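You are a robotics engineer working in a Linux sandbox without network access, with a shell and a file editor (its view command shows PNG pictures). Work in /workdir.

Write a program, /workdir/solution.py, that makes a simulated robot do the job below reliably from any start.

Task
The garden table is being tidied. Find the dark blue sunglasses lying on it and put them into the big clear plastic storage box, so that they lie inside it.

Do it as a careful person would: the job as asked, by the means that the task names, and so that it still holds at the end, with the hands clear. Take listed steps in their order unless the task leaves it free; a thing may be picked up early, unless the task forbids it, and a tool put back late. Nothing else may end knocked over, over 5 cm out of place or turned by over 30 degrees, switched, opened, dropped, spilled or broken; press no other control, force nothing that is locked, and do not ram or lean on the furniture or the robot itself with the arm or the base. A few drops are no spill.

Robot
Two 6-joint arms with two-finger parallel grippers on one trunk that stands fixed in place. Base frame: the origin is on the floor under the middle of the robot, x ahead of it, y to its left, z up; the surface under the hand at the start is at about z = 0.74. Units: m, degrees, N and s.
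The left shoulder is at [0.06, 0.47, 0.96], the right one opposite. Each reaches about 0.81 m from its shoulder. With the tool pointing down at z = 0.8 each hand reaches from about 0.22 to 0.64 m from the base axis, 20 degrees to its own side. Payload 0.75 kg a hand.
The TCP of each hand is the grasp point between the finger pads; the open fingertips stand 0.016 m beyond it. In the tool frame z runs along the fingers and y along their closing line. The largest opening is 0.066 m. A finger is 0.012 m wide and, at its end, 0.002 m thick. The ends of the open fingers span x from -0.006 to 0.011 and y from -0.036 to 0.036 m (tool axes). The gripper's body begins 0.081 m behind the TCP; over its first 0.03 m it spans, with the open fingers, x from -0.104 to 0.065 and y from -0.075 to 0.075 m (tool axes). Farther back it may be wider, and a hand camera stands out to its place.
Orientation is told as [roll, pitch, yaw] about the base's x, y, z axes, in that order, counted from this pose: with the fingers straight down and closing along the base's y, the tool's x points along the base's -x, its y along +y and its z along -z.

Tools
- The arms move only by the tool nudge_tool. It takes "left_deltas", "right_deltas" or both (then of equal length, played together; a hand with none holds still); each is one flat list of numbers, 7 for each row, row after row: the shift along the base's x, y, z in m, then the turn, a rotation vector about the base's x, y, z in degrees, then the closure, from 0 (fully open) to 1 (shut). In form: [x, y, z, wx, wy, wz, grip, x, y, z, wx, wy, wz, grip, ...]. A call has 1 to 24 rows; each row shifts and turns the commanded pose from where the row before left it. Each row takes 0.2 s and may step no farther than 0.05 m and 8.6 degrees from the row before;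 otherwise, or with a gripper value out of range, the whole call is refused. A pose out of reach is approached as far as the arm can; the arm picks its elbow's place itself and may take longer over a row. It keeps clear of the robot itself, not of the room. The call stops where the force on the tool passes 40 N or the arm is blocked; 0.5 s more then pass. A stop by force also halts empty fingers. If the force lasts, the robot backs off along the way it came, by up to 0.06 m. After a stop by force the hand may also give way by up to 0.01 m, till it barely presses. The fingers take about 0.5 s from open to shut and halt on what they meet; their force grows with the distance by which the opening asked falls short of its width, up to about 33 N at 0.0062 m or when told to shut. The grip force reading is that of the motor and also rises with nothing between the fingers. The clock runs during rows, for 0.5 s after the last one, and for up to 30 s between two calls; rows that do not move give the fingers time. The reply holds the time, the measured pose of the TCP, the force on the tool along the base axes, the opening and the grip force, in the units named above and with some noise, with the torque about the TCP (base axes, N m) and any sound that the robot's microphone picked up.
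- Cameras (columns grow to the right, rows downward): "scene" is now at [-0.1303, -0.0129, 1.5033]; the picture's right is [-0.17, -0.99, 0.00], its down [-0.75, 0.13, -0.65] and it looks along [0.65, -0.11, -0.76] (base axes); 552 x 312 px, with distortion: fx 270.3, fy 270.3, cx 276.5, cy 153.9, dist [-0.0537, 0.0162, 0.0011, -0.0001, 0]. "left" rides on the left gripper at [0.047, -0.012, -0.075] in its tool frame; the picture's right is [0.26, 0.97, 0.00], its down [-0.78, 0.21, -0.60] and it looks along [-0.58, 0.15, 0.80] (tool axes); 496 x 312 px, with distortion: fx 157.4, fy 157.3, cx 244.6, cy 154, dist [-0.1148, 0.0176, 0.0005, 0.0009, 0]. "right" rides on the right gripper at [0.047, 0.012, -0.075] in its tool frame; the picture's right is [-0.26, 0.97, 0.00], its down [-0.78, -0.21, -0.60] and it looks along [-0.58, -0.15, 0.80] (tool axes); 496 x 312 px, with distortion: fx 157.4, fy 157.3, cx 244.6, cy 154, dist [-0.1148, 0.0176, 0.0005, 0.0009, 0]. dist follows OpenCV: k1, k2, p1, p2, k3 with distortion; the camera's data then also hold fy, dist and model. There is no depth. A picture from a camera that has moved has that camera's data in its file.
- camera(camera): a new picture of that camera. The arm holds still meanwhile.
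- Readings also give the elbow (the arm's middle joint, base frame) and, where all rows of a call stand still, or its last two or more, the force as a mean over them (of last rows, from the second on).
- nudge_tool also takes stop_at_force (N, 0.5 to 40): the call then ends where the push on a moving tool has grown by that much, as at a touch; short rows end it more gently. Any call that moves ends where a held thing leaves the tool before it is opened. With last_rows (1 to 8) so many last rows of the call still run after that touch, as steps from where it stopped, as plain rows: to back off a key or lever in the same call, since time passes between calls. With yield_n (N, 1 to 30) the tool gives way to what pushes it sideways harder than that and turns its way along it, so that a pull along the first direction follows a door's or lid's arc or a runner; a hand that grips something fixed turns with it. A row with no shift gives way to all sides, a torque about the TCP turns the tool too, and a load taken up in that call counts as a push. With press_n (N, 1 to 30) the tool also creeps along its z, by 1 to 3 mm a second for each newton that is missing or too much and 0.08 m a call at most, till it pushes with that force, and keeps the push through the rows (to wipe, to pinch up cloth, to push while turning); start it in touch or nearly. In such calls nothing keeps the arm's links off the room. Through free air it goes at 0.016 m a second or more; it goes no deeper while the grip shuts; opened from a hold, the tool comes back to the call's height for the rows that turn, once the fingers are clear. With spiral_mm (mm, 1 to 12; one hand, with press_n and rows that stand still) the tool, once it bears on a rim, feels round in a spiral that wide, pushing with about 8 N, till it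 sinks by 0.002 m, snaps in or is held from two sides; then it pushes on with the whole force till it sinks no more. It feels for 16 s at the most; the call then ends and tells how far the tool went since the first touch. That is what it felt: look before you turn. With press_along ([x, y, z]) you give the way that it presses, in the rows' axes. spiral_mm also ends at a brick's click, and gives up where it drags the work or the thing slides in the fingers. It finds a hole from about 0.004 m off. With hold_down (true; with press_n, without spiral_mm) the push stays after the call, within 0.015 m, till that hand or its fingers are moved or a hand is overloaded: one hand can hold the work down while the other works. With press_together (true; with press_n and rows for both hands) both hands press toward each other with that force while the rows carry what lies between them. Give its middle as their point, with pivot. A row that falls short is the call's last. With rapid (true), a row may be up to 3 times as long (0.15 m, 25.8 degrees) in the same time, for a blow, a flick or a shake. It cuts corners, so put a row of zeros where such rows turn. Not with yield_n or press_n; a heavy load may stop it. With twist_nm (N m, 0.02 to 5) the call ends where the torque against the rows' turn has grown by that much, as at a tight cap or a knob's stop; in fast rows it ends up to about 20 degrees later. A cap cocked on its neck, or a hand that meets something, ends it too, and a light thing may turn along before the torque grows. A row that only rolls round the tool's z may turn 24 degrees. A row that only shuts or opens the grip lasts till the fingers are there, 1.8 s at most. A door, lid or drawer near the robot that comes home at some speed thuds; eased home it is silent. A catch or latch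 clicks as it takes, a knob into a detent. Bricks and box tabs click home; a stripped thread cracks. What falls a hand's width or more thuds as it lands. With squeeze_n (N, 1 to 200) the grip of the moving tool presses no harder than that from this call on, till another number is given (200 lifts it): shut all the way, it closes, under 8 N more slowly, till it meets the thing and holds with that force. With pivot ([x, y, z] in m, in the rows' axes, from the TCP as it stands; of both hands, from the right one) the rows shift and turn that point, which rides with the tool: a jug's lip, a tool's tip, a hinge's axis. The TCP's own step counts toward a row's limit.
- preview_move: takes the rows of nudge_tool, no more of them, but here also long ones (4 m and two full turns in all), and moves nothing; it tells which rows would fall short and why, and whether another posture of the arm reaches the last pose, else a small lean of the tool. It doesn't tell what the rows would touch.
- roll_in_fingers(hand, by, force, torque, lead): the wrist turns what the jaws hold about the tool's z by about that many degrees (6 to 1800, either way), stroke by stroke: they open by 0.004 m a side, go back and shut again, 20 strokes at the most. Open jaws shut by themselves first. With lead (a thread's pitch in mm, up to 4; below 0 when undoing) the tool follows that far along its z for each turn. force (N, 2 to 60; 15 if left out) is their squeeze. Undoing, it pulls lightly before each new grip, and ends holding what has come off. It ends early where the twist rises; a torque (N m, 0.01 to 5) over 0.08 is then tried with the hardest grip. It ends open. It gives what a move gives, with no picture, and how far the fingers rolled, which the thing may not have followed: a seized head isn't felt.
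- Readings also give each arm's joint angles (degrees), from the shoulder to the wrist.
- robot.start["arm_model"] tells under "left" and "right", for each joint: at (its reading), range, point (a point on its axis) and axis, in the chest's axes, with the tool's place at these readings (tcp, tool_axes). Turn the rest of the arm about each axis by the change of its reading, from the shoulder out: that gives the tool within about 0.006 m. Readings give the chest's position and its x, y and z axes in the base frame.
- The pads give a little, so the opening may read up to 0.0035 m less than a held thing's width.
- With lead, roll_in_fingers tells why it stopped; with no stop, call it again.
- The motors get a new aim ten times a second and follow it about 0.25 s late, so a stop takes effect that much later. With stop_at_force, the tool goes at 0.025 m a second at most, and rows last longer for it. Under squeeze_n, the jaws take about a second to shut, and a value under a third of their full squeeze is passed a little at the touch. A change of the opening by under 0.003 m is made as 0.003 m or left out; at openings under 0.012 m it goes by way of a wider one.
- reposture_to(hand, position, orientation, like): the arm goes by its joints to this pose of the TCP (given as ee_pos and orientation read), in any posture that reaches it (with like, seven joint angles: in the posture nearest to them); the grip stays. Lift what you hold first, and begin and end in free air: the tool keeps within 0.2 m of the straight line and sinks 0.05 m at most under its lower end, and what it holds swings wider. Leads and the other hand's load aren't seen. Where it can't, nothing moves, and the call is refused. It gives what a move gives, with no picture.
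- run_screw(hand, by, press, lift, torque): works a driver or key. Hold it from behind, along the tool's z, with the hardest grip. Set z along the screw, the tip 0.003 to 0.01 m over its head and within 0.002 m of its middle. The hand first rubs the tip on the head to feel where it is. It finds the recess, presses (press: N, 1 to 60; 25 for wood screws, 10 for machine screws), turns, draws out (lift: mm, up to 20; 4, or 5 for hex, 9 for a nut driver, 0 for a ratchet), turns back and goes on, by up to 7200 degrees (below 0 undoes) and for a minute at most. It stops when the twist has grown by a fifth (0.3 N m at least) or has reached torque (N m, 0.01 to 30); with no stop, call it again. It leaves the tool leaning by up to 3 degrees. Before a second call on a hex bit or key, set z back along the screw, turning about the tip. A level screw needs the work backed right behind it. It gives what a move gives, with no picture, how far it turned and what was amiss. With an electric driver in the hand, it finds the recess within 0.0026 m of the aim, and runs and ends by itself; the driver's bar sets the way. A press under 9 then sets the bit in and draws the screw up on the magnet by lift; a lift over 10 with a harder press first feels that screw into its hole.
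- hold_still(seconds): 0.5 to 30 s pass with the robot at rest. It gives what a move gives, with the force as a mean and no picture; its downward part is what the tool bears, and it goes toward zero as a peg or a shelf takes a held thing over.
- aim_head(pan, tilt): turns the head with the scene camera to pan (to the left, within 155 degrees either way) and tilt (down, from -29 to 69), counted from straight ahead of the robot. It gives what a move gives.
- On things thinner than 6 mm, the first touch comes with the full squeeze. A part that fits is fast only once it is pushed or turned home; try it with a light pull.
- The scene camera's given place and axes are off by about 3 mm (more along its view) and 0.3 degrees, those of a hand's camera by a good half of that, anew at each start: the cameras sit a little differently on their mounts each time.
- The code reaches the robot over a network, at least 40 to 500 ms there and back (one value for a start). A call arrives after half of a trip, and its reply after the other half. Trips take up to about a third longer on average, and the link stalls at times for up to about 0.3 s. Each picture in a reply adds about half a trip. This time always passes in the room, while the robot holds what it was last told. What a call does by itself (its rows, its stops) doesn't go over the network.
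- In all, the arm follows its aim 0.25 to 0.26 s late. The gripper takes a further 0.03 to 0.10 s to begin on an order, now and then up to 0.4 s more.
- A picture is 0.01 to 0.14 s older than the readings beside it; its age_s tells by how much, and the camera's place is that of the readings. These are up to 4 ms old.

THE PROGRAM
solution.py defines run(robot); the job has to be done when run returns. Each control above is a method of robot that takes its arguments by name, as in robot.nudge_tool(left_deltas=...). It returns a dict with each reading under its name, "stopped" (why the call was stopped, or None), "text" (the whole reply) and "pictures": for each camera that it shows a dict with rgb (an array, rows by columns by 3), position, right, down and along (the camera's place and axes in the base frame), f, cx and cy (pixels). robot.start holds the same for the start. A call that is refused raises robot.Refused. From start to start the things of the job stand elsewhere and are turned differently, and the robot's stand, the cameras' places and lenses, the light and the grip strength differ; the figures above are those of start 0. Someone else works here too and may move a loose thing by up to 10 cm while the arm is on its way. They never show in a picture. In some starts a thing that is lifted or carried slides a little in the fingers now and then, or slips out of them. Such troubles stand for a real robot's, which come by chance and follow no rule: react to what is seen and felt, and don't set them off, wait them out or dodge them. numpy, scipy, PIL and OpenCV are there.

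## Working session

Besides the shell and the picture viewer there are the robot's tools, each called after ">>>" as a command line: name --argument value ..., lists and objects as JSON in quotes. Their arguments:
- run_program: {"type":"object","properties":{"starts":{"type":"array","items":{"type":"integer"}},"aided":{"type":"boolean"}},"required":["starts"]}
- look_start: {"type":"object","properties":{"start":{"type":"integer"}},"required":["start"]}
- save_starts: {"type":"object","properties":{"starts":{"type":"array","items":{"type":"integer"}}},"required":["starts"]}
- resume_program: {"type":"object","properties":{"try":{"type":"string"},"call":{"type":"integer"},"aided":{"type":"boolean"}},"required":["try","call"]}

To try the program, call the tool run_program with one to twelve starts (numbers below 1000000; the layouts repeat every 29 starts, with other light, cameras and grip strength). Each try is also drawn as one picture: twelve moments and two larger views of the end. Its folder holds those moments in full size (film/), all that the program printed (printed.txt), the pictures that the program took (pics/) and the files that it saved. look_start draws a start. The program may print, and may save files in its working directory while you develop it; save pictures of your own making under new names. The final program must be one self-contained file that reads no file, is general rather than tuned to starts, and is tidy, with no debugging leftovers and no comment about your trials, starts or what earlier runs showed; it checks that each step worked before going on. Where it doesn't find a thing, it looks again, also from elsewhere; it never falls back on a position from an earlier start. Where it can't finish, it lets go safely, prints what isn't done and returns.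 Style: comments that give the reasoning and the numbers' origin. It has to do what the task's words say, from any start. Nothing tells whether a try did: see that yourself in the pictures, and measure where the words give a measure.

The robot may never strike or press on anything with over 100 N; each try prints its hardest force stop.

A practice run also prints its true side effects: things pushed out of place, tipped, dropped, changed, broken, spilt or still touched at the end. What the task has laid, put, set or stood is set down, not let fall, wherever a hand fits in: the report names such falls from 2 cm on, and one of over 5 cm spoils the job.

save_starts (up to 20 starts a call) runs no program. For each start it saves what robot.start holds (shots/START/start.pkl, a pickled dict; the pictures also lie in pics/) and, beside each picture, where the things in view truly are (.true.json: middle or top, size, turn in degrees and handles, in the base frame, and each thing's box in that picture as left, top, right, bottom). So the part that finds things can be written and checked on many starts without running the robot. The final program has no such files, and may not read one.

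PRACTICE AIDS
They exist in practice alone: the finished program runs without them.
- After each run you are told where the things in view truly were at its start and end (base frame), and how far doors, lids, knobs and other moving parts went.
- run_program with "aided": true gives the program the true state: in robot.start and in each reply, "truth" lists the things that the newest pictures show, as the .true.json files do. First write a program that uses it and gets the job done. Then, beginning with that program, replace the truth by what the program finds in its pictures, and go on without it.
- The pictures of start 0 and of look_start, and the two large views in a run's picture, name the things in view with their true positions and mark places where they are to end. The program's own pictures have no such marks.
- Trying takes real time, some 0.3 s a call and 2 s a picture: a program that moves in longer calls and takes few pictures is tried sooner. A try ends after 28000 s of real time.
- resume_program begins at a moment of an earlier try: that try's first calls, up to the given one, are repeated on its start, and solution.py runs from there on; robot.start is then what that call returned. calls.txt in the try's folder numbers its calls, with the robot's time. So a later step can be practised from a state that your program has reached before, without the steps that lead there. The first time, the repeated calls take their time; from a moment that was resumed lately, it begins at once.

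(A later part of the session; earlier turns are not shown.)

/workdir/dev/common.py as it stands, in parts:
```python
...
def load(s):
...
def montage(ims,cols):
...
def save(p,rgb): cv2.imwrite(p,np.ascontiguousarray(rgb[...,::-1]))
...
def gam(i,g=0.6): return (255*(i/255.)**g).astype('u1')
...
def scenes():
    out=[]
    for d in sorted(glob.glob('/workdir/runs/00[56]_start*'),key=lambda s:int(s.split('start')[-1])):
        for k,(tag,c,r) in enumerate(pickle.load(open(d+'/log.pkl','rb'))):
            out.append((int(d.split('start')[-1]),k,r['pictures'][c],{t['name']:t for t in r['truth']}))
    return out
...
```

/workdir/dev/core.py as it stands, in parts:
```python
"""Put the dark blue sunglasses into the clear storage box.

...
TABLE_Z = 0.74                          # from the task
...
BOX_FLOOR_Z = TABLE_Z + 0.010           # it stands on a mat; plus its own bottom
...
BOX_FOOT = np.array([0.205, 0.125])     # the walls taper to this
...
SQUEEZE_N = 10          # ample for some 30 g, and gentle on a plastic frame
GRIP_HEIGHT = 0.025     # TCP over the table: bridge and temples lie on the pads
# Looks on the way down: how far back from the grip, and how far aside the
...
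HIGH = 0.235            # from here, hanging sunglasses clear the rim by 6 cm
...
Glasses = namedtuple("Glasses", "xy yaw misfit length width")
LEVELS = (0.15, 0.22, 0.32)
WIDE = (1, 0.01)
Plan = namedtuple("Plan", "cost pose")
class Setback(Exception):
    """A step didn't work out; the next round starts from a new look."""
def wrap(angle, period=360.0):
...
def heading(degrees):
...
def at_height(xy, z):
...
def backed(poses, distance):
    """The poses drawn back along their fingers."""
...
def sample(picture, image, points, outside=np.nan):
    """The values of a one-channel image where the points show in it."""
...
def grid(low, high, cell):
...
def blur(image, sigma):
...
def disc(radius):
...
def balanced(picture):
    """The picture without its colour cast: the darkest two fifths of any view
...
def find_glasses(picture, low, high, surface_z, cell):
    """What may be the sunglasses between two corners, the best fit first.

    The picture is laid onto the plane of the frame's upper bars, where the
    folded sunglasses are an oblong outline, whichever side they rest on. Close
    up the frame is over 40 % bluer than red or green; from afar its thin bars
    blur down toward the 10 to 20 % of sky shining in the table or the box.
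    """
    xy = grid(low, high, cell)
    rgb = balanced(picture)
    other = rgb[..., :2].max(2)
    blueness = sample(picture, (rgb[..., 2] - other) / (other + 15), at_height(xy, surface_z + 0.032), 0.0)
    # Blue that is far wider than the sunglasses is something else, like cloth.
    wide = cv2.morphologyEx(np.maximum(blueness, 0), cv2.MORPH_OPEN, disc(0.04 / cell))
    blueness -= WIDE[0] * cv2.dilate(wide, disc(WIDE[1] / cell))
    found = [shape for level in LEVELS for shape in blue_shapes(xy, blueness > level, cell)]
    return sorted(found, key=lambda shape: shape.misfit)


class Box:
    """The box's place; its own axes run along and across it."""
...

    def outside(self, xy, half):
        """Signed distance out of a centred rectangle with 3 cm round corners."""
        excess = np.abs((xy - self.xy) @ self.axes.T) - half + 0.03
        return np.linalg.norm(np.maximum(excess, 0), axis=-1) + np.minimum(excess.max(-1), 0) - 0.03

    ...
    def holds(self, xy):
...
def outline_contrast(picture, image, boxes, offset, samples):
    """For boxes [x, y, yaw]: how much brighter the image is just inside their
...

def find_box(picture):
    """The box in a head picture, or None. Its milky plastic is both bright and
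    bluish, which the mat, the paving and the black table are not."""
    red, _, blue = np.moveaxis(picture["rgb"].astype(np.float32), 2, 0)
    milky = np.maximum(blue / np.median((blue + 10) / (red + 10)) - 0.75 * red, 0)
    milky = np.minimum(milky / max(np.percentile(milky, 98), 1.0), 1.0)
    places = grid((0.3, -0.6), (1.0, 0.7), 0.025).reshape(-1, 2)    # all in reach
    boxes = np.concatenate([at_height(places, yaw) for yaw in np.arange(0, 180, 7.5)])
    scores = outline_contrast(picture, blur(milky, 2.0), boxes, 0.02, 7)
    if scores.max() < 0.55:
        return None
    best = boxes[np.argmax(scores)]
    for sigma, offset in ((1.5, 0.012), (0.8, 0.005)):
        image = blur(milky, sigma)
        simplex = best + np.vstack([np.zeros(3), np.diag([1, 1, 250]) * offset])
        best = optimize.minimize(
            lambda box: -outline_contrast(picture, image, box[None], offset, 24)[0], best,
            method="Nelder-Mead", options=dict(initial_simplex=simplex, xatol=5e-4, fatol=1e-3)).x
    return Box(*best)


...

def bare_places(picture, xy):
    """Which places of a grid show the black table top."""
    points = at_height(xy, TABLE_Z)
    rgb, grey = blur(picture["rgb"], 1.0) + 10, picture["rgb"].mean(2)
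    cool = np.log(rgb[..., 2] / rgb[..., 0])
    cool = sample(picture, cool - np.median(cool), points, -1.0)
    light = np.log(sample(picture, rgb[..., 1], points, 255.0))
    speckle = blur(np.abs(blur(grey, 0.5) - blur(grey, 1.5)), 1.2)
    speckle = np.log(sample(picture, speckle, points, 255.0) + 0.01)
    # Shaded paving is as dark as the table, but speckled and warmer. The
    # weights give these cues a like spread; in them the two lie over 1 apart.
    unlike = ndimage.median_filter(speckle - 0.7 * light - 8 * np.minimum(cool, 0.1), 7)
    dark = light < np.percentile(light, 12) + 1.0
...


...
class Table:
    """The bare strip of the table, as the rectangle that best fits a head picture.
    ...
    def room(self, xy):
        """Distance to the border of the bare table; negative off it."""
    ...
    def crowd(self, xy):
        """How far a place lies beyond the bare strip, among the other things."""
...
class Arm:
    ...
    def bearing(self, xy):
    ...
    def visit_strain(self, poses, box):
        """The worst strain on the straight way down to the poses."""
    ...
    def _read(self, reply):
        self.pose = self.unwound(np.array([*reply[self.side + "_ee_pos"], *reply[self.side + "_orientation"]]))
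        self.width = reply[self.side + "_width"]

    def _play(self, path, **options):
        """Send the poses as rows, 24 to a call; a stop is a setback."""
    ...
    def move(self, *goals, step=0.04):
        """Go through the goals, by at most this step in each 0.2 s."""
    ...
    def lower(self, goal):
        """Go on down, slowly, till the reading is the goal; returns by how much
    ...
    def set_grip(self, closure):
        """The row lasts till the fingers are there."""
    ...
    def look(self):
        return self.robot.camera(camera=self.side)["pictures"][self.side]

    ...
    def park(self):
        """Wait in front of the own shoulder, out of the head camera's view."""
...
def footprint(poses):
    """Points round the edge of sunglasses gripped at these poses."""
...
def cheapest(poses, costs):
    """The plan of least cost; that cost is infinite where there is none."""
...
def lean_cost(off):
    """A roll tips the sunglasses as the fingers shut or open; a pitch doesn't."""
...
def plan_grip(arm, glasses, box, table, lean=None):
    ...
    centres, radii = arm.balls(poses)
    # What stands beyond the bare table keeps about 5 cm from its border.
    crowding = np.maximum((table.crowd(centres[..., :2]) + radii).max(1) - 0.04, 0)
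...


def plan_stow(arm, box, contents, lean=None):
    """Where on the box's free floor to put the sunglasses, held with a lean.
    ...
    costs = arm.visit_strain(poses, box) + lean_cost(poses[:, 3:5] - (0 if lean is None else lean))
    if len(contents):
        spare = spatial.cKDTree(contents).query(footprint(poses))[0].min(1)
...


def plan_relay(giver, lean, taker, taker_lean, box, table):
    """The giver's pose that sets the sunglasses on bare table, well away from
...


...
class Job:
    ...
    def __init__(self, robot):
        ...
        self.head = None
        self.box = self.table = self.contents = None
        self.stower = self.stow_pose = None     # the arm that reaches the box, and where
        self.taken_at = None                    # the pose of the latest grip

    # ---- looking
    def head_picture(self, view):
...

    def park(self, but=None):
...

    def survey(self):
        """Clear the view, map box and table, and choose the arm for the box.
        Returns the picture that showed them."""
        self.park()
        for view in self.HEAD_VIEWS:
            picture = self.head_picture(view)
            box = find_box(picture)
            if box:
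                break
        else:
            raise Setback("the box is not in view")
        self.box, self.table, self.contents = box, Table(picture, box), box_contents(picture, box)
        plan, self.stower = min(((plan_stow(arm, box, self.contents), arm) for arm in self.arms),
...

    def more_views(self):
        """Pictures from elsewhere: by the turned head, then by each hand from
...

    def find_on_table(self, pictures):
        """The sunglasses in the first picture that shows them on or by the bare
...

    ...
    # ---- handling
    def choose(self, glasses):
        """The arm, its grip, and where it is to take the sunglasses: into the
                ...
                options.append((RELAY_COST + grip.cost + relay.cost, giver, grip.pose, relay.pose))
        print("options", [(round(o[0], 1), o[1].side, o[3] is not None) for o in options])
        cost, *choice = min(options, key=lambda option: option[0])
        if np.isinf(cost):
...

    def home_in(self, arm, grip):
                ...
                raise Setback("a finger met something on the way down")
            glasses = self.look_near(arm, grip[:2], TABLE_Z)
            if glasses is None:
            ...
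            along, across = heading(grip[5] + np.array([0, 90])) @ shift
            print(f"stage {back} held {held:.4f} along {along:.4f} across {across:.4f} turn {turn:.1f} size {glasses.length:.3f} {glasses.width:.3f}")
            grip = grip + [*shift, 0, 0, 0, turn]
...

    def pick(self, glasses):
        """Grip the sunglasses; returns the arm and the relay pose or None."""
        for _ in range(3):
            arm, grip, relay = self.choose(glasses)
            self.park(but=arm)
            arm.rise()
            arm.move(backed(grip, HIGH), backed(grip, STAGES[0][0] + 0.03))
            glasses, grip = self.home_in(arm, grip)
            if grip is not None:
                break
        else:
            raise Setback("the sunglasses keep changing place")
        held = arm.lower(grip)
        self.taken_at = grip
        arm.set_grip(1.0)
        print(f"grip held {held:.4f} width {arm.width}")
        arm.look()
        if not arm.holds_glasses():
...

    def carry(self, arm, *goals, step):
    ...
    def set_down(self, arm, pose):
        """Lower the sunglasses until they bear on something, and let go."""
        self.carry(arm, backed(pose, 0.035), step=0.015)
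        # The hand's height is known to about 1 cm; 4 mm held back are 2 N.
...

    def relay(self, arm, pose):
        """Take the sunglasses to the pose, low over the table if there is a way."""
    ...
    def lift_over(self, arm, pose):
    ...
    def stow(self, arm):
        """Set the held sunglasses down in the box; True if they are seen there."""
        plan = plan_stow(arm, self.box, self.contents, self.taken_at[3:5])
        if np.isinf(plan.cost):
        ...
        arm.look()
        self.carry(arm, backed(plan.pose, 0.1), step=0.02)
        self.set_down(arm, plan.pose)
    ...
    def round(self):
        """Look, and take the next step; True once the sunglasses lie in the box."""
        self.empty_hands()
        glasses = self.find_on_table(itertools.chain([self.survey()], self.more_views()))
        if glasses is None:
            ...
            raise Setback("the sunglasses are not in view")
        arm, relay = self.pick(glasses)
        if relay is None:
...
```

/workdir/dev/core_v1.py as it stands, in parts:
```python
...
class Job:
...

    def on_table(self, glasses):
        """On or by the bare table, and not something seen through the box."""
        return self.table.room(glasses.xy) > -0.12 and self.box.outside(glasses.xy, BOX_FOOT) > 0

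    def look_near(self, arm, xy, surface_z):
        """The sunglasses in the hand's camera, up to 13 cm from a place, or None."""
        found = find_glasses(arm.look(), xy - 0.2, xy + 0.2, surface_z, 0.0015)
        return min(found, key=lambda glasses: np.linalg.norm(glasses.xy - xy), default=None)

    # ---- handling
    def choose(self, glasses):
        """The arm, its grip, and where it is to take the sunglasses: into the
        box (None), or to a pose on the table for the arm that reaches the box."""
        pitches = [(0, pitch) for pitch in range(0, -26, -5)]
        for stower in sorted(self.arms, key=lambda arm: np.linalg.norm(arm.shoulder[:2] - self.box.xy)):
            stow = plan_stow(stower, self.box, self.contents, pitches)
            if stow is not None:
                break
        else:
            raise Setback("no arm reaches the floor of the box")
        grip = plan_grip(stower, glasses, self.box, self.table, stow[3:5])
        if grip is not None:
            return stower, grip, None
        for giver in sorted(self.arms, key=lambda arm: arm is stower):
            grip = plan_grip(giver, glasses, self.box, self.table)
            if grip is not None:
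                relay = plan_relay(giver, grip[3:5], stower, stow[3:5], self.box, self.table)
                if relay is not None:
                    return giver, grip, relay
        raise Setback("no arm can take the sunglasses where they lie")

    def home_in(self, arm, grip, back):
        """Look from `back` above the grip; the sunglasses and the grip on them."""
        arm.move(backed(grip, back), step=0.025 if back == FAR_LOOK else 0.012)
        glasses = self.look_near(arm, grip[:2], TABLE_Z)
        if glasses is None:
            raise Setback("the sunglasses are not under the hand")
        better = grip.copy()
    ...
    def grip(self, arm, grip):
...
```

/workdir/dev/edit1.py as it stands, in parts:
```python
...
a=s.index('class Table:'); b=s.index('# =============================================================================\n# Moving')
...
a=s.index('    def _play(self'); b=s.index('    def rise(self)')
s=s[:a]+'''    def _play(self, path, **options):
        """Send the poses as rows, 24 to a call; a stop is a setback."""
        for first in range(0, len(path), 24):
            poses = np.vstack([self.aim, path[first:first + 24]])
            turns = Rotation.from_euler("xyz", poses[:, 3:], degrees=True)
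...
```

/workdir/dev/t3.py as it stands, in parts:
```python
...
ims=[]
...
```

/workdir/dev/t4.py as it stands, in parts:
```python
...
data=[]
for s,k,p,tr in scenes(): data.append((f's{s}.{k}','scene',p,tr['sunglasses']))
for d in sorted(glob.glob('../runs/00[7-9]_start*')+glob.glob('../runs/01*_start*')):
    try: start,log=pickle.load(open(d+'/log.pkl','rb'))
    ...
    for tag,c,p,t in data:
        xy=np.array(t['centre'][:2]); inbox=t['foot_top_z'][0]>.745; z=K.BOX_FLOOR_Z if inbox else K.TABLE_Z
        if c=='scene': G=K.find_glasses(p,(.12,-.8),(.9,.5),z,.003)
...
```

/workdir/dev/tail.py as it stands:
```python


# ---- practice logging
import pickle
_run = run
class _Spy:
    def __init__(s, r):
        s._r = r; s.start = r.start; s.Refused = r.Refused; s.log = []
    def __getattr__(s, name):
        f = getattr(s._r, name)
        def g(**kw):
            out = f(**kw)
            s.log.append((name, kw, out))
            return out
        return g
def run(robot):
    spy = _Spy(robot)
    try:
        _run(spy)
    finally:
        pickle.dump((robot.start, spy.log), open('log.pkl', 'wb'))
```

```bash
cd /workdir/dev && cat > t5.py <<'EOF'
from common import *
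import core as K, sys
data=[]
for s,k,p,tr in scenes(): data.append((f's{s}.{k}','scene',p,tr['sunglasses'],tr['clear storage box']))
for d in sorted(glob.glob('../runs/00[7-9]_start*')+glob.glob('../runs/01*_start*')):
    try: start,log=pickle.load(open(d+'/log.pkl','rb'))
    except Exception: continue
    w={'left':.066,'right':.066}; B=None
    for i,(n,kw,r) in enumerate(log,1):
        for h in w: w[h]=r.get(h+'_width',w[h])
        if n=='camera':
            T={t['name']:t for t in r.get('truth',[])}; B=T.get('clear storage box',B)
            if 'sunglasses' in T and min(w.values())>.06: data.append((d.split('/')[-1]+':%d'%i,kw['camera'],r['pictures'][kw['camera']],T['sunglasses'],B))
K.WIDE=(1,.005)
for lv in (0.05,0.07,0.1,0.13):
    K.LEVELS=(lv,); out=[]; hit=0;n=0
    for tag,c,p,t,B in data:
        box=K.Box(*B['centre'][:2],39); off=B['centre'][0]-.609
        G=K.find_glasses(p,(.12,-.8),(.9,.5),K.TABLE_Z,.003)
        if c=='scene' and t['foot_top_z'][0]<.745: n+=1; hit+=any(np.linalg.norm(g.xy-t['centre'][:2])<.04 for g in G)
        for g in G:
            u=(g.xy[0]-off-.095+g.xy[1]-off+.095)/1.414; v=(g.xy[0]-off-.095-(g.xy[1]-off+.095))/1.414
            if np.linalg.norm(g.xy-t['centre'][:2])>.07 and not box.holds(g.xy) and -.15<u<.41 and v>-.15: out.append((tag,round(u,2),round(v,2),round(float(box.outside(g.xy,K.BOX_FOOT)),2),round(g.misfit,1)))
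    print(lv,'hits',hit,n,'false',len(out),str(out[:14]).replace('np.float64',''))
EOF
python t5.py
```

```text
0.05 hits 89 96 false 47 [('s10.1', (0.38), (0.3), 0.01, (2.0)), ('s14.0', (0.37), (0.29), 0.0, (1.1)), ('s14.1', (0.37), (0.29), 0.0, (1.3)), ('s18.1', (-0.14), (0.24), 0.47, (2.9)), ('s47.1', (-0.14), (0.23), 0.47, (2.3)), ('007_start0:4', (-0.15), (0.24), 0.48, (3.2)), ('007_start0:9', (-0.14), (0.37), 0.49, (2.7)), ('007_start0:46', (0.05), (0.53), 0.38, (2.2)), ('007_start11:26', (0.1), (0.49), 0.32, (0.8)), ('008_start0:4', (-0.15), (0.24), 0.48, (3.5)), ('008_start0:9', (-0.14), (0.38), 0.48, (3.4)), ('008_start0:41', (-0.15), (0.24), 0.48, (1.5)), ('008_start0:44', (0.06), (0.57), 0.41, (2.0)), ('008_start0:44', (0.22), (0.82), 0.55, (4.3))]
0.07 hits 94 96 false 25 [('007_start0:12', (0.32), (0.19), 0.02, (3.3)), ('007_start0:24', (0.08), (0.36), 0.27, (4.7)), ('007_start11:7', (0.07), (0.26), 0.26, (2.1)), ('007_start11:26', (0.1), (0.49), 0.32, (0.8)), ('007_start11:26', (0.23), (0.72), 0.44, (4.1)), ('008_start30:9', (0.34), (0.09), 0.0, (1.0)), ('008_start30:30', (-0.06), (0.6), 0.51, (0.9)), ('008_start30:30', (0.38), (0.37), 0.08, (2.1)), ('008_start30:41', (0.39), (0.38), 0.09, (0.8)), ('008_start30:45', (-0.08), (0.66), 0.56, (3.8)), ('008_start30:50', (0.33), (0.03), 0.04, (1.8)), ('008_start30:66', (0.41), (0.38), 0.08, (2.1)), ('008_start30:87', (0.2), (0.56), 0.32, (2.9)), ('008_start30:87', (0.1), (0.36), 0.26, (3.1))]
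0.1 hits 96 96 false 6 [('007_start11:26', (0.1), (0.49), 0.32, (1.5)), ('008_start30:50', (0.31), (0.02), 0.05, (1.2)), ('008_start30:66', (0.4), (0.38), 0.09, (1.0)), ('008_start32:65', (0.11), (0.68), 0.46, (0.6)), ('008_start34:59', (0.27), (0.37), 0.12, (2.3)), ('008_start34:64', (-0.0), (0.6), 0.47, (3.0))]
0.13 hits 95 96 false 2 [('008_start30:50', (0.31), (0.02), 0.05, (1.9)), ('008_start34:49', (0.06), (0.79), 0.58, (3.4))]
```

```bash
cd /workdir/dev && cat > t6.py <<'EOF'
from common import *
import core as K, sys
from core import *
def milk(picture):
    red, _, blue = np.moveaxis(picture["rgb"].astype(np.float32), 2, 0)
    milky = np.maximum(blue / np.median((blue + 10) / (red + 10)) - 0.75 * red, 0)
    return np.minimum(milky / max(np.percentile(milky, 98), 1.0), 1.0)
rng=np.random.default_rng(0); ims=[]
for d in sorted(glob.glob('../runs/00[7-9]_start*')+glob.glob('../runs/01*_start*')):
    start,log=pickle.load(open(d+'/log.pkl','rb')); w=.066
    for i,(n,kw,r) in enumerate(log,1):
        w=r.get('left_width',w)
        if n=='camera' and kw['camera']=='scene':
            p=r['pictures']['scene']
            if w>.06: last=p; continue
            b0=find_box(last); b=find_box(p); old=np.array([*b0.xy,b0.yaw])
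            img=blur(milk(p),1.5); img0=blur(milk(last),1.5)
            sc=lambda B,im=img: outline_contrast(p,im,np.atleast_2d(B),.012,24)
            txt=''
            for dist in (.02,.03,.05,.08):
                B=old+np.column_stack([dist*heading(np.arange(0,360,15.)),np.zeros(24)])
                txt+=f' {dist}: {sc(B).max():.2f}/{np.median(sc(B)):.2f}'
            print(d[8:],f'clear {sc(old,img0)[0]:.2f} old {sc(old)[0]:.2f}', b and f'best {sc([*b.xy,b.yaw])[0]:.2f} d {np.linalg.norm(b.xy-b0.xy):.3f}',txt)
            ims.append(gam(p['rgb'])[20:260,40:400])
save('../view/a.png',montage(ims[:8],4))
EOF
python t6.py
```

```text
007_start11 clear 0.78 old 0.69 best 0.68 d 0.002  0.02: 0.64/0.53 0.03: 0.47/0.37 0.05: 0.38/0.14 0.08: 0.35/0.06
008_start0 clear 0.81 old 0.69 best 0.65 d 0.003  0.02: 0.68/0.48 0.03: 0.50/0.31 0.05: 0.53/0.13 0.08: 0.38/0.05
008_start30 clear 0.84 old 0.75 best 0.74 d 0.002  0.02: 0.71/0.59 0.03: 0.56/0.41 0.05: 0.39/0.14 0.08: 0.38/0.02
008_start31 clear 0.78 old 0.67 best 0.68 d 0.003  0.02: 0.69/0.50 0.03: 0.54/0.35 0.05: 0.45/0.19 0.08: 0.27/0.09
008_start32 clear 0.87 old 0.71 best 0.71 d 0.001  0.02: 0.63/0.58 0.03: 0.48/0.38 0.05: 0.56/0.17 0.08: 0.22/0.05
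008_start33 clear 0.77 old 0.64 best 0.47 d 0.056  0.02: 0.61/0.55 0.03: 0.50/0.36 0.05: 0.46/0.15 0.08: 0.27/-0.02
008_start34 clear 0.87 old 0.71 best 0.71 d 0.006  0.02: 0.65/0.60 0.03: 0.52/0.41 0.05: 0.51/0.17 0.08: 0.24/0.02
```

View /workdir/view/a.png

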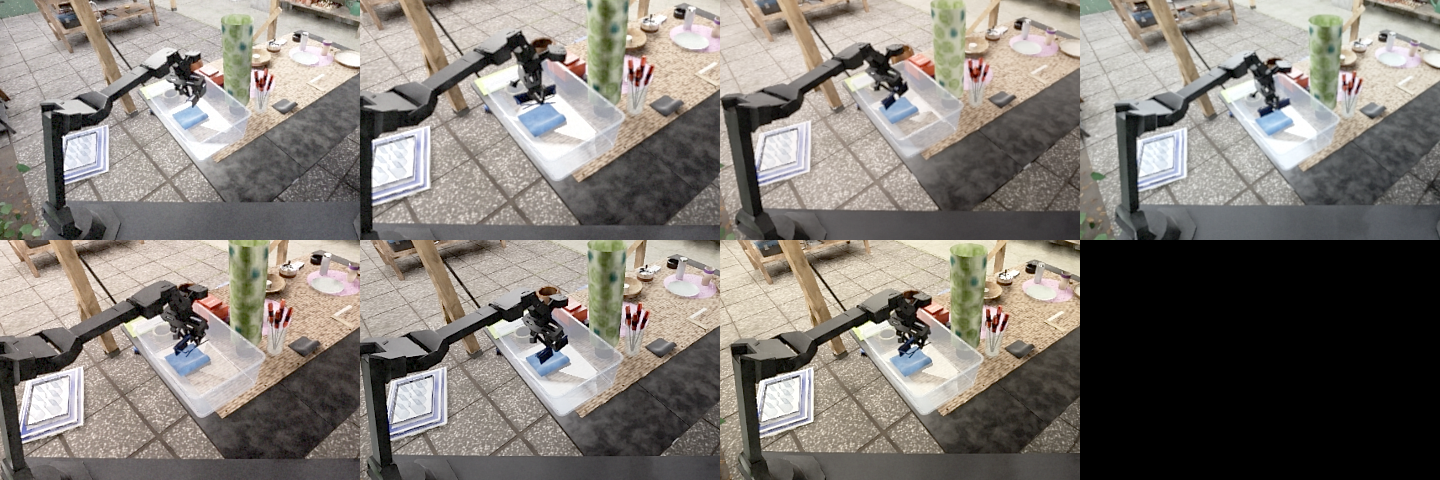

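```bash
cd /workdir/dev && cat > edit4.py <<'EOF'
s=open('core.py').read()
def rep(a,b):
    global s
    assert s.count(a)==1,(s.count(a),a)
    s=s.replace(a,b)
def cut(a,b,new):
    global s
    i=s.index(a); j=s.index(b,i); s=s[:i]+new+s[j:]
rep('LEVELS = (0.15, 0.22, 0.32)\nWIDE = (1, 0.01)','LEVELS = (0.1, 0.15, 0.22, 0.32)')
rep('''    wide = cv2.morphologyEx(np.maximum(blueness, 0), cv2.MORPH_OPEN, disc(0.04 / cell))
    blueness -= WIDE[0] * cv2.dilate(wide, disc(WIDE[1] / cell))
''','''    blueness = cv2.morphologyEx(np.maximum(blueness, 0), cv2.MORPH_TOPHAT, disc(0.04 / cell))
''')
rep('GRIP_HEIGHT = 0.025 ','GRIP_HEIGHT = 0.028 ')
rep('''    def outside(self, xy, half):
        """Signed distance out of a centred rectangle with 3 cm round corners."""
        excess = np.abs((xy - self.xy) @ self.axes.T) - half + 0.03''','''    def own(self, xy):
        return (xy - self.xy) @ self.axes.T

    def outside(self, xy, half):
        """Signed distance out of a centred rectangle with 3 cm round corners."""
        excess = np.abs(self.own(xy)) - half + 0.03''')
cut('def find_box(','def bare_places','''def find_box(picture, known=None):
    """The box in a head picture, or None. Its milky plastic is both bright and
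    bluish, which the mat, the paving and the black table are not. A known
    place is tried as well, for when an arm hides part of the outline."""
    red, _, blue = np.moveaxis(picture["rgb"].astype(np.float32), 2, 0)
    milky = np.maximum(blue / np.median((blue + 10) / (red + 10)) - 0.75 * red, 0)
    milky = np.minimum(milky / max(np.percentile(milky, 98), 1.0), 1.0)

    def refine(guess, sigma, offset):
        image = blur(milky, sigma)
        simplex = guess + np.vstack([np.zeros(3), np.diag([1, 1, 250]) * offset])
        return optimize.minimize(
            lambda box: -outline_contrast(picture, image, box[None], offset, 24)[0], guess,
            method="Nelder-Mead", options=dict(initial_simplex=simplex, xatol=5e-4, fatol=1e-3))

    places = grid((0.3, -0.6), (1.0, 0.7), 0.025).reshape(-1, 2)    # all in reach
    boxes = np.concatenate([at_height(places, yaw) for yaw in np.arange(0, 180, 7.5)])
    scores = outline_contrast(picture, blur(milky, 2.0), boxes, 0.02, 7)
    guesses = list(boxes[np.argsort(scores)[-3:]]) + ([np.append(known.xy, known.yaw)] if known else [])
    best = min((refine(guess, 1.5, 0.012) for guess in guesses), key=lambda fit: fit.fun)
    # The whole outline scores about 0.8; with one side of the four amiss, 0.45.
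    return Box(*refine(best.x, 0.8, 0.005).x) if -best.fun > 0.5 else None


def box_contents(picture, box):
    """A map of what lies on the box's floor, in its own axes: gives a point's
    distance to the nearest thing. The empty floor is pale; things are not."""
    own = grid(-BOX_FOOT, BOX_FOOT + 0.005, 0.005)
    rgb, points = balanced(picture), at_height(box.xy + own @ box.axes, BOX_FLOOR_Z)
    most = sample(picture, rgb.max(2), points, 0.0)
    least = sample(picture, rgb.min(2), points, 0.0)
    taken = (least < 0.75 * most) | (most < 0.35 * np.median(most))
    tree = spatial.cKDTree(own[ndimage.binary_opening(taken, np.ones((3, 3)))])
    return lambda places: tree.query(places)[0]


''')
cut('''    # What stands beyond the bare table keeps''','def plan_stow','''    # Beyond the bare table a picture doesn't tell heights; its tall things
    # stand 8 cm and more behind the border.
    inside = (table.crowd(centres[..., :2]) + radii).max(1)
    costs = np.where(inside < 0.07, (np.maximum(inside - 0.04, 0) / 0.02) ** 2, np.inf)
    costs += lean_cost(poses[:, 3:5] - (0 if lean is None else lean))
    return cheapest(poses, costs + arm.visit_strain(poses, box))


''')
cut('''    if len(contents):''','def plan_relay','''    costs += (np.maximum(0.05 - contents(box.own(footprint(poses))).min(1), 0) / 0.012) ** 2
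    # A stretched arm slips toward its shoulder as it starts to rise; that is
    # harmless along the sunglasses.
    costs += ((poses[:, 5] - arm.bearing(poses)) / 30) ** 2
    return cheapest(poses, costs)


''')
rep('''        self.width = reply[self.side + "_width"]
''','''        self.width = reply[self.side + "_width"]
        self.push = reply[self.side + "_contact_force"][2]
''')
cut('''        self.box = self.table = self.contents = None''','    # ---- looking','''        self.box = self.table = self.contents = None
        self.stower = self.stow_pose = None     # the arm that reaches the box, and where
        self.taken_at = None                    # the pose of the latest grip

''')
cut('    def survey(self):','    def more_views','''    def survey(self):
        """Clear the view and map box and table; returns the picture of them."""
        self.park()
        for view in self.HEAD_VIEWS:
            picture = self.head_picture(view)
            box = find_box(picture)
            if box:
                self.box, self.table = box, Table(picture, box)
                return picture
        raise Setback("the box is not in view")

''')
cut('    def find_on_table','    def choose','''    def on_table(self, glasses):
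        """On or by the bare table, and not something seen through the box."""
        return self.table.room(glasses.xy) > -0.12 and not self.box.holds(glasses.xy)

    def in_box(self, glasses):
        """In the box, and not part of what lay there before."""
        return self.box.holds(glasses.xy) and self.contents(self.box.own(glasses.xy)) > 0.03

    def find_on_table(self, pictures):
        """The sunglasses in the first picture that shows them on the table, or None."""
        for picture in pictures:
            for glasses in find_glasses(picture, (0.12, -0.8), (0.9, 0.5), TABLE_Z, 0.003):
                if self.on_table(glasses):
                    return glasses
        return None

    def look_near(self, arm, xy, surface_z, accept):
        """The likeliest sunglasses in the hand's camera around a place, or None."""
        found = filter(accept, find_glasses(arm.look(), xy - 0.25, xy + 0.25, surface_z, 0.0015))
        return min(found, key=lambda shape: shape.misfit + np.linalg.norm(shape.xy - xy) / 0.05, default=None)

    def seen_in_box(self, pose, back):
        """Look into the box from `back` above a pose: do the sunglasses lie there?"""
        self.stower.move(backed(pose, back), step=0.03)
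        glasses = self.look_near(self.stower, pose[:2], BOX_FLOOR_Z, self.in_box)
        print("in box", glasses and (glasses.xy.round(3), round(glasses.misfit, 1)))
        return glasses is not None

    # ---- handling
    def choose_stower(self):
        plan, self.stower = min(((plan_stow(arm, self.box, self.contents), arm) for arm in self.arms),
                                key=lambda option: option[0].cost)
        if np.isinf(plan.cost):
            raise Setback("no arm reaches the floor of the box")
        self.stow_pose = plan.pose

''')
rep('''self.look_near(arm, grip[:2], TABLE_Z)''','''self.look_near(arm, grip[:2], TABLE_Z, self.on_table)''')
rep('''        print("options", [(round(o[0], 1), o[1].side, o[3] is not None) for o in options])
''','''        print("options", [(round(float(o[0]), 1), o[1].side) for o in options])
''')
rep('''            print(f"stage {back} held {held:.4f} along {along:.4f} across {across:.4f} turn {turn:.1f} size {glasses.length:.3f} {glasses.width:.3f}")''',
'''            print(f"s{back} h{1000*held:.0f} al{1000*along:.0f} ac{1000*across:.0f} t{turn:.0f} {1000*glasses.length:.0f}x{1000*glasses.width:.0f}", end="; ")''')
rep('''        self.taken_at = grip
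        arm.set_grip(1.0)
        print(f"grip held {held:.4f} width {arm.width}")''','''        arm.set_grip(1.0)
        self.taken_at, self.taken_high = grip, arm.pose[2] - grip[2]
        print(f"grip h{1000*held:.0f} {1000*self.taken_high:.0f} w{arm.width}")''')
cut('''        self.carry(arm, backed(pose, 0.035), step=0.015)''','    def relay','''        pose = pose + [0, 0, self.taken_high, 0, 0, 0]
        self.carry(arm, backed(pose, 0.035), step=0.015)
        arm.lower(backed(pose, 0.012))
        free, lag = arm.push, arm.pose[2] - arm.aim[2]
        print(f"set at {1000*(arm.pose[2]-pose[2]):.1f} F{free}:", end=" ")
        for _ in range(10):
            arm.move(backed(arm.aim, -0.003))
            held = arm.pose[2] - arm.aim[2] - lag
            print(f"{1000*(arm.pose[2]-pose[2]):.1f}/h{1000*held:.1f}/F{arm.push - free:.1f}", end=" ")
            if held > 0.005 or arm.push - free > 8:
                break
        else:
            raise Setback("nothing bears the sunglasses")
        print()
        arm.look()
        arm.move(backed(arm.aim, 0.005))
        arm.set_grip(0.0)
        arm.move(backed(arm.aim, 0.06), step=0.012)

''')
cut('''        plan = plan_stow(arm, self.box, self.contents, self.taken_at[3:5])''','''        self.carry(arm, backed(plan.pose, 0.1)''','''        for _ in range(3):
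            plan = plan_stow(arm, self.box, self.contents, self.taken_at[3:5])
            if np.isinf(plan.cost):
                raise Setback("held like this, the sunglasses don't go into the box")
            self.lift_over(arm, plan.pose)
            # Someone may have moved the box meanwhile. Two fits differ by 6 mm.
            box = find_box(self.head_picture(self.head), self.box) or self.box
            print("box", (1000 * (box.xy - self.box.xy)).round(), round(box.yaw - self.box.yaw, 1), box is self.box)
            if np.linalg.norm(box.xy - self.box.xy) < 0.015 and abs(wrap(box.yaw - self.box.yaw, 180)) < 5:
                break
            self.box = box
        else:
            raise Setback("the box keeps changing place")
        arm.look()
''')
cut('''        glasses = self.find_on_table(itertools.chain''','''        arm, relay = self.pick(glasses)''','''        picture = self.survey()
        glasses = self.find_on_table([picture])
        # If they have been in a hand, they may lie in the box already.
        if glasses is None and self.taken_at is not None and self.seen_in_box(self.stow_pose, HIGH):
            return True
        glasses = glasses or self.find_on_table(self.more_views())
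        if glasses is None:
            raise Setback("the sunglasses are not in view")
        self.contents = box_contents(picture, self.box)
        self.choose_stower()
''')
open('core.py','w').write(s)
EOF
python edit4.py && python - <<'EOF'
import sys; sys.path.insert(0,'/workdir/dev')
from common import *
import core as K, time
e=[]
for s,k,p,tr in scenes():
    t=time.time(); b=K.find_box(p); t=time.time()-t
    if b is None: print(s,k,'none'); continue
    e.append((np.linalg.norm(b.xy-tr['clear storage box']['centre'][:2]),abs(K.wrap(b.yaw-39,180)),t))
e=np.array(e); print(np.median(e,0),e.max(0))
from scipy import spatial
print(spatial.cKDTree(np.zeros((0,2))).query(np.zeros((3,6,2)))[0].shape)
EOF
cd /workdir && cat dev/core.py dev/tail.py > solution.py
```

```text
[0.00656997 0.5700936  0.4118191 ] [0.01438965 1.77156323 0.49707508]
(3, 6)
```

>>> run_program --starts '[34,30,35,36,66,38,39,40]' --aided true

```text
start 34: the program ran to its end; ended at 88 s after 65 calls; force stops 0; side effects: none; picture: runs/009_start34/film.png
truly, at the start (base frame, m): sunglasses middle [0.467, -0.198, 0.76], turned 45.0 degrees; clear storage box middle [0.609, 0.159, 0.821], turned 129.0 degrees; screwdriver middle [0.704, -0.158, 0.867], turned 135.0 degrees; screwdriver middle [0.714, -0.187, 0.867], turned 138.0 degrees; rechargeable table lamp middle [0.721, -0.038, 0.983], turned 135.0 degrees
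truly, at the end (base frame, m): sunglasses middle [0.554, 0.094, 0.77], turned 149.0 degrees; clear storage box middle [0.609, 0.159, 0.821], turned 129.0 degrees
truly, parts that move: table lamp switch turns from 0 (shut) to 52 (open) degrees: -0 at the start, -0 to -0 on the way, -0 at the end
options [(inf, 'left'), (3.3, 'right')]
s0.11 h-1 al9 ac-5 t1 135x51; s0.05 h-5 al0 ac-1 t0 135x47; s0.02 h1 al-0 ac-0 t1 133x45; grip h0 -0 w0.0398
set at 8.7 F4.5: 5.6/h-0.1/F0.3 2.1/h-0.7/F-0.4 -0.3/h-0.1/F0.5 -0.5/h2.6/F5.3 -0.6/h5.5/F7.5 
options [(0.1, 'left')]
s0.11 h-0 al-7 ac3 t-3 137x47; s0.05 h-1 al-1 ac2 t1 134x47; s0.02 h1 al3 ac2 t-2 135x42; grip h0 0 w0.0406
box [-10.  -7.] 0.4 False
set at 12.7 F2.9: 9.2/h-0.7/F0.9 6.1/h-1.0/F0.7 3.1/h-1.1/F2.0 0.8/h-0.6/F2.4 -1.5/h-0.1/F3.2 -1.5/h2.7/F3.7 -1.6/h5.4/F6.3 
in box (array([0.551, 0.102]), np.float64(0.8))
The sunglasses lie in the box.

start 30: the program ran to its end; ended at 354 s after 195 calls; force stops 1, the hardest at 45 N; side effects: sunglasses on the floor; picture: runs/009_start30/film.png
truly, at the start (base frame, m): sunglasses middle [0.425, -0.126, 0.76], turned 151.0 degrees; clear storage box middle [0.68, 0.23, 0.821], turned 129.0 degrees
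truly, at the end (base frame, m): sunglasses middle [0.656, -0.774, 0.023], turned -92.0 degrees; clear storage box middle [0.68, 0.23, 0.821], turned 129.0 degrees
truly, parts that move: table lamp switch turns from 0 (shut) to 52 (open) degrees: -0 at the start, -0 to -0 on the way, -0 at the end
options [(inf, 'left'), (2.1, 'right')]
s0.11 h1 al-1 ac-7 t-3 136x48; s0.05 h-0 al2 ac1 t0 135x46; s0.02 h0 al1 ac1 t1 137x44; grip h-1 -2 w0.0384
Setback: the sunglasses slipped out of the fingers
options [(inf, 'left'), (2.1, 'right')]
s0.11 h1 al5 ac-8 t-0 137x48; s0.05 h0 al3 ac2 t0 135x45; s0.02 h-0 al1 ac0 t-0 136x44; grip h0 -3 w0.0395
Setback: stopped in row 4 (right hand): the held thing left the tool; the commanded pose is now the measured one
set at 17.6 F14.7: 13.5/h-1.1/F-1.3 8.0/h-3.6/F-3.4 6.3/h-2.3/F-1.2 4.1/h-1.5/F0.1 0.8/h-1.8/F-0.4 -2.1/h-1.7/F-0.8 -5.2/h-1.8/F-0.7 -8.6/h-2.2/F-0.7 -10.2/h-0.8/F2.7 -10.2/h2.2/F5.3 Setback: nothing bears the sunglasses
set at 8.2 F4.7: 5.4/h0.2/F0.1 4.1/h1.9/F-0.3 2.3/h3.1/F-0.2 -1.6/h2.2/F-0.3 -4.7/h2.1/F-0.1 -8.5/h1.3/F-0.1 -10.2/h2.6/F3.5 -10.3/h5.5/F6.2 
Setback: stopped in row 1 (right hand): the force on the tool passed its limit at 45 N (the readings are from after the stop); the commanded pose is now the measured one
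options [(inf, 'left'), (2.1, 'right')]
s0.11 h0 al0 ac-8 t-3 136x47; s0.05 h-1 al3 ac2 t1 137x46; s0.02 h-1 al1 ac0 t0 136x43; grip h-0 -4 w0.0378
Setback: stopped in row 4 (right hand): the held thing left the tool; the commanded pose is now the measured one
options [(inf, 'left'), (2.1, 'right')]
s0.11 h-1 al1 ac-7 t-1 135x48; s0.05 h-0 al3 ac1 t0 137x44; s0.02 h-0 al1 ac1 t2 136x42; grip h0 -2 w0.0302
set at 6.6 F4.6: 5.0/h1.4/F0.1 Setback: stopped in row 1 (right hand): the held thing left the tool; the commanded pose is now the measured one
set at 8.7 F3.9: 5.4/h-0.3/F0.8 3.8/h1.1/F2.5 2.6/h2.9/F5.4 2.4/h5.7/F11.1 
in box None
Setback: the sunglasses are not in view
in box None
Setback: the sunglasses are not in view
in box None
Setback: the sunglasses are not in view
in box None
Setback: the sunglasses are not in view
Not done: the sunglasses were not seen to lie in the box.

start 35: the program ran to its end; ended at 134 s after 94 calls; force stops 0; side effects: none; picture: runs/009_start35/film.png
truly, at the start (base frame, m): sunglasses middle [0.532, -0.187, 0.76], turned 160.0 degrees; clear storage box middle [0.68, 0.23, 0.821], turned 129.0 degrees
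truly, at the end (base frame, m): sunglasses middle [0.618, 0.164, 0.77], turned -34.0 degrees; clear storage box middle [0.679, 0.23, 0.821], turned 129.0 degrees
truly, parts that move: table lamp switch turns from 0 (shut) to 52 (open) degrees: -0 at the start, -0 to -0 on the way, -0 at the end
options [(inf, 'left'), (2.3, 'right')]
s0.11 h-0 al-21 ac-7 t-7 138x47; s0.05 h-6 al1 ac1 t1 137x45; s0.02 h-1 al-1 ac-0 t0 138x44; grip h1 1 w0.0333
Setback: stopped in row 4 (right hand): the held thing left the tool; the commanded pose is now the measured one
set at 19.0 F12.7: 18.6/h2.6/F2.7 18.5/h5.5/F3.9 
options [(inf, 'left'), (2.2, 'right')]
s0.11 h1 al-6 ac-6 t-0 138x48; s0.05 h-4 al1 ac1 t1 139x45; s0.02 h-1 al-1 ac-1 t-1 135x43; grip h1 -0 w0.0343
set at 13.1 F4.0: 10.2/h0.1/F0.0 7.9/h0.8/F-0.1 5.6/h1.5/F-0.3 2.5/h1.4/F0.3 1.9/h3.7/F2.5 1.1/h5.9/F5.5 
options [(0.0, 'left')]
s0.11 h-7 al-0 ac12 t2 138x41; s0.05 h-0 al3 ac2 t1 137x37; s0.02 h-1 al4 ac-1 t-1 137x35; grip h-1 -0 w0.0392
box [-2. -2.] -0.3 False
set at 11.1 F1.1: 8.5/h0.2/F0.8 5.4/h-0.1/F1.9 3.5/h0.9/F2.8 2.7/h2.9/F4.4 -0.6/h2.4/F4.1 -0.8/h5.0/F5.5 
in box (array([0.615, 0.164]), np.float64(0.9))
The sunglasses lie in the box.

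start 36: the program ran to its end; ended at 92 s after 65 calls; force stops 0; side effects: none; picture: runs/009_start36/film.png
truly, at the start (base frame, m): sunglasses middle [0.566, -0.287, 0.76], turned -22.0 degrees; clear storage box middle [0.609, 0.159, 0.821], turned 129.0 degrees
truly, at the end (base frame, m): sunglasses middle [0.537, 0.094, 0.77], turned 143.0 degrees; clear storage box middle [0.609, 0.159, 0.821], turned 129.0 degrees
truly, parts that move: table lamp switch turns from 0 (shut) to 52 (open) degrees: -0 at the start, -0 to -0 on the way, -0 at the end
options [(inf, 'left'), (3.8, 'right')]
s0.11 h-1 al-6 ac3 t3 137x46; s0.05 h0 al-0 ac1 t-2 136x41; s0.02 h1 al0 ac0 t2 136x37; grip h-5 -5 w0.0403
set at 8.8 F5.4: 6.9/h1.1/F-0.5 3.9/h1.1/F-0.2 1.1/h1.3/F-1.4 -0.3/h2.9/F1.3 -0.3/h5.8/F5.9 
options [(0.2, 'left')]
s0.11 h-4 al-9 ac9 t-3 134x52; s0.05 h-2 al2 ac3 t-0 135x48; s0.02 h-0 al2 ac1 t0 135x48; grip h1 1 w0.04
box [-2. -2.] -0.3 False
set at 12.2 F4.0: 8.6/h-0.7/F-0.4 5.4/h-1.0/F0.5 3.4/h-0.1/F0.1 -0.4/h-1.0/F1.3 -0.4/h1.9/F2.9 -0.1/h5.1/F3.4 
in box (array([0.533, 0.103]), np.float64(0.8))
The sunglasses lie in the box.

start 66: the program ran to its end; ended at 48 s after 34 calls; force stops 0; side effects: none; picture: runs/009_start66/film.png
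truly, at the start (base frame, m): sunglasses middle [0.422, -0.055, 0.76], turned -1.0 degrees; clear storage box middle [0.644, 0.194, 0.821], turned 129.0 degrees
truly, at the end (base frame, m): sunglasses middle [0.593, 0.147, 0.77], turned -25.0 degrees; clear storage box middle [0.644, 0.194, 0.821], turned 129.0 degrees
truly, parts that move: table lamp switch turns from 0 (shut) to 52 (open) degrees: -0 at the start, -0 to -0 on the way, -0 at the end
options [(2.3, 'left')]
s0.11 h0 al-4 ac-1 t-5 136x46; s0.05 h-1 al-2 ac1 t2 135x44; s0.02 h-0 al-8 ac1 t3 118x40; grip h0 1 w0.0065
box [-2. -1.] 0.5 False
set at 11.0 F2.8: 10.1/h1.9/F1.3 9.4/h4.0/F3.6 7.7/h5.0/F3.9 
in box (array([0.593, 0.142]), np.float64(0.3))
The sunglasses lie in the box.

start 38: the program ran to its end; ended at 79 s after 63 calls; force stops 0; side effects: none; picture: runs/009_start38/film.png
truly, at the start (base frame, m): sunglasses middle [0.343, -0.256, 0.76], turned 79.0 degrees; clear storage box middle [0.609, 0.159, 0.821], turned 129.0 degrees
truly, at the end (base frame, m): sunglasses middle [0.519, 0.081, 0.77], turned 144.0 degrees; clear storage box middle [0.609, 0.159, 0.821], turned 129.0 degrees
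truly, parts that move: table lamp switch turns from 0 (shut) to 52 (open) degrees: -0 at the start, -0 to -0 on the way, -0 at the end
options [(inf, 'left'), (3.3, 'right')]
s0.11 h1 al5 ac-2 t4 136x48; s0.05 h-1 al-3 ac-1 t1 136x47; s0.02 h0 al-2 ac-1 t-0 133x45; grip h0 -0 w0.0393
set at 10.3 F4.5: 5.6/h-1.7/F1.1 3.9/h-0.4/F0.9 2.0/h0.7/F3.4 1.9/h3.6/F6.9 1.8/h6.5/F8.6 
options [(0.0, 'left')]
s0.11 h-2 al2 ac7 t-0 136x46; s0.05 h-5 al1 ac2 t2 135x46; s0.02 h-0 al-0 ac2 t3 134x47; grip h-0 -0 w0.0044
box [-4. -3.] 0.8 False
set at 10.2 F4.1: 7.4/h0.1/F1.2 6.2/h1.8/F1.2 4.8/h3.3/F2.5 3.1/h4.5/F3.0 1.4/h5.7/F4.5 
in box (array([0.519, 0.087]), np.float64(0.5))
The sunglasses lie in the box.

start 39: the program ran to its end; ended at 121 s after 81 calls; force stops 0; side effects: none; picture: runs/009_start39/film.png
truly, at the start (base frame, m): sunglasses middle [0.436, -0.288, 0.76], turned 57.0 degrees; clear storage box middle [0.644, 0.194, 0.821], turned 129.0 degrees
truly, at the end (base frame, m): sunglasses middle [0.589, 0.146, 0.77], turned -30.0 degrees; clear storage box middle [0.644, 0.194, 0.821], turned 129.0 degrees
truly, parts that move: table lamp switch turns from 0 (shut) to 52 (open) degrees: -0 at the start, -0 to -0 on the way, -0 at the end
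options [(inf, 'left'), (2.0, 'right')]
s0.11 h-1 al-1 ac-5 t1 137x49; s0.05 h-0 al-1 ac-2 t0 135x46; s0.02 h-0 al-1 ac-2 t0 134x45; grip h0 -2 w0.0405
Setback: stopped in row 4 (right hand): the held thing left the tool; the commanded pose is now the measured one
options [(inf, 'left'), (2.0, 'right')]
s0.11 h-1 al-0 ac-4 t-0 134x48; s0.05 h0 al-1 ac-2 t0 133x47; s0.02 h-0 al0 ac-1 t1 136x45; grip h-1 -3 w0.0413
set at 9.5 F4.7: 6.7/h0.2/F0.4 4.2/h0.7/F1.2 2.6/h2.1/F3.8 2.1/h4.6/F5.1 1.0/h6.5/F8.0 
options [(0.0, 'left')]
s0.11 h-3 al5 ac-3 t-8 134x40; s0.05 h-0 al-1 ac0 t4 138x42; s0.02 h1 al3 ac-3 t-1 137x38; grip h-2 -2 w0.0403
box [1. 1.] -0.2 False
set at 11.5 F2.9: 8.0/h-0.6/F1.0 5.4/h-0.3/F0.2 2.3/h-0.5/F0.3 0.5/h0.6/F2.3 0.1/h3.1/F2.5 -0.2/h5.7/F5.3 
in box (array([0.586, 0.143]), np.float64(0.2))
The sunglasses lie in the box.

start 40: the program ran to its end; ended at 64 s after 44 calls; force stops 0; side effects: none; picture: runs/009_start40/film.png
truly, at the start (base frame, m): sunglasses middle [0.407, -0.096, 0.76], turned -30.0 degrees; clear storage box middle [0.644, 0.194, 0.821], turned 129.0 degrees
truly, at the end (base frame, m): sunglasses middle [0.609, 0.135, 0.77], turned -25.0 degrees; clear storage box middle [0.644, 0.194, 0.821], turned 129.0 degrees
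truly, parts that move: table lamp switch turns from 0 (shut) to 52 (open) degrees: -0 at the start, -0 to -0 on the way, -0 at the end
options [(4.4, 'left'), (2.0, 'right')]
s0.11 h-2 al0 ac11 t2 141x44; s0.05 h-0 al58 ac36 t-3 152x50; options [(1.0, 'left')]
s0.11 h0 al-26 ac5 t3 126x44; s0.05 h8 al-2 ac1 t1 131x40; s0.02 h-7 al-4 ac-0 t0 126x36; grip h-0 1 w0.0061
box [-1. -1.] -0.1 False
set at 12.2 F1.5: 11.0/h1.6/F3.4 7.6/h1.0/F2.9 5.6/h1.8/F2.7 5.2/h4.2/F5.4 5.4/h7.2/F6.1 
in box (array([0.619, 0.209]), np.float64(1.6))
The sunglasses lie in the box.
```

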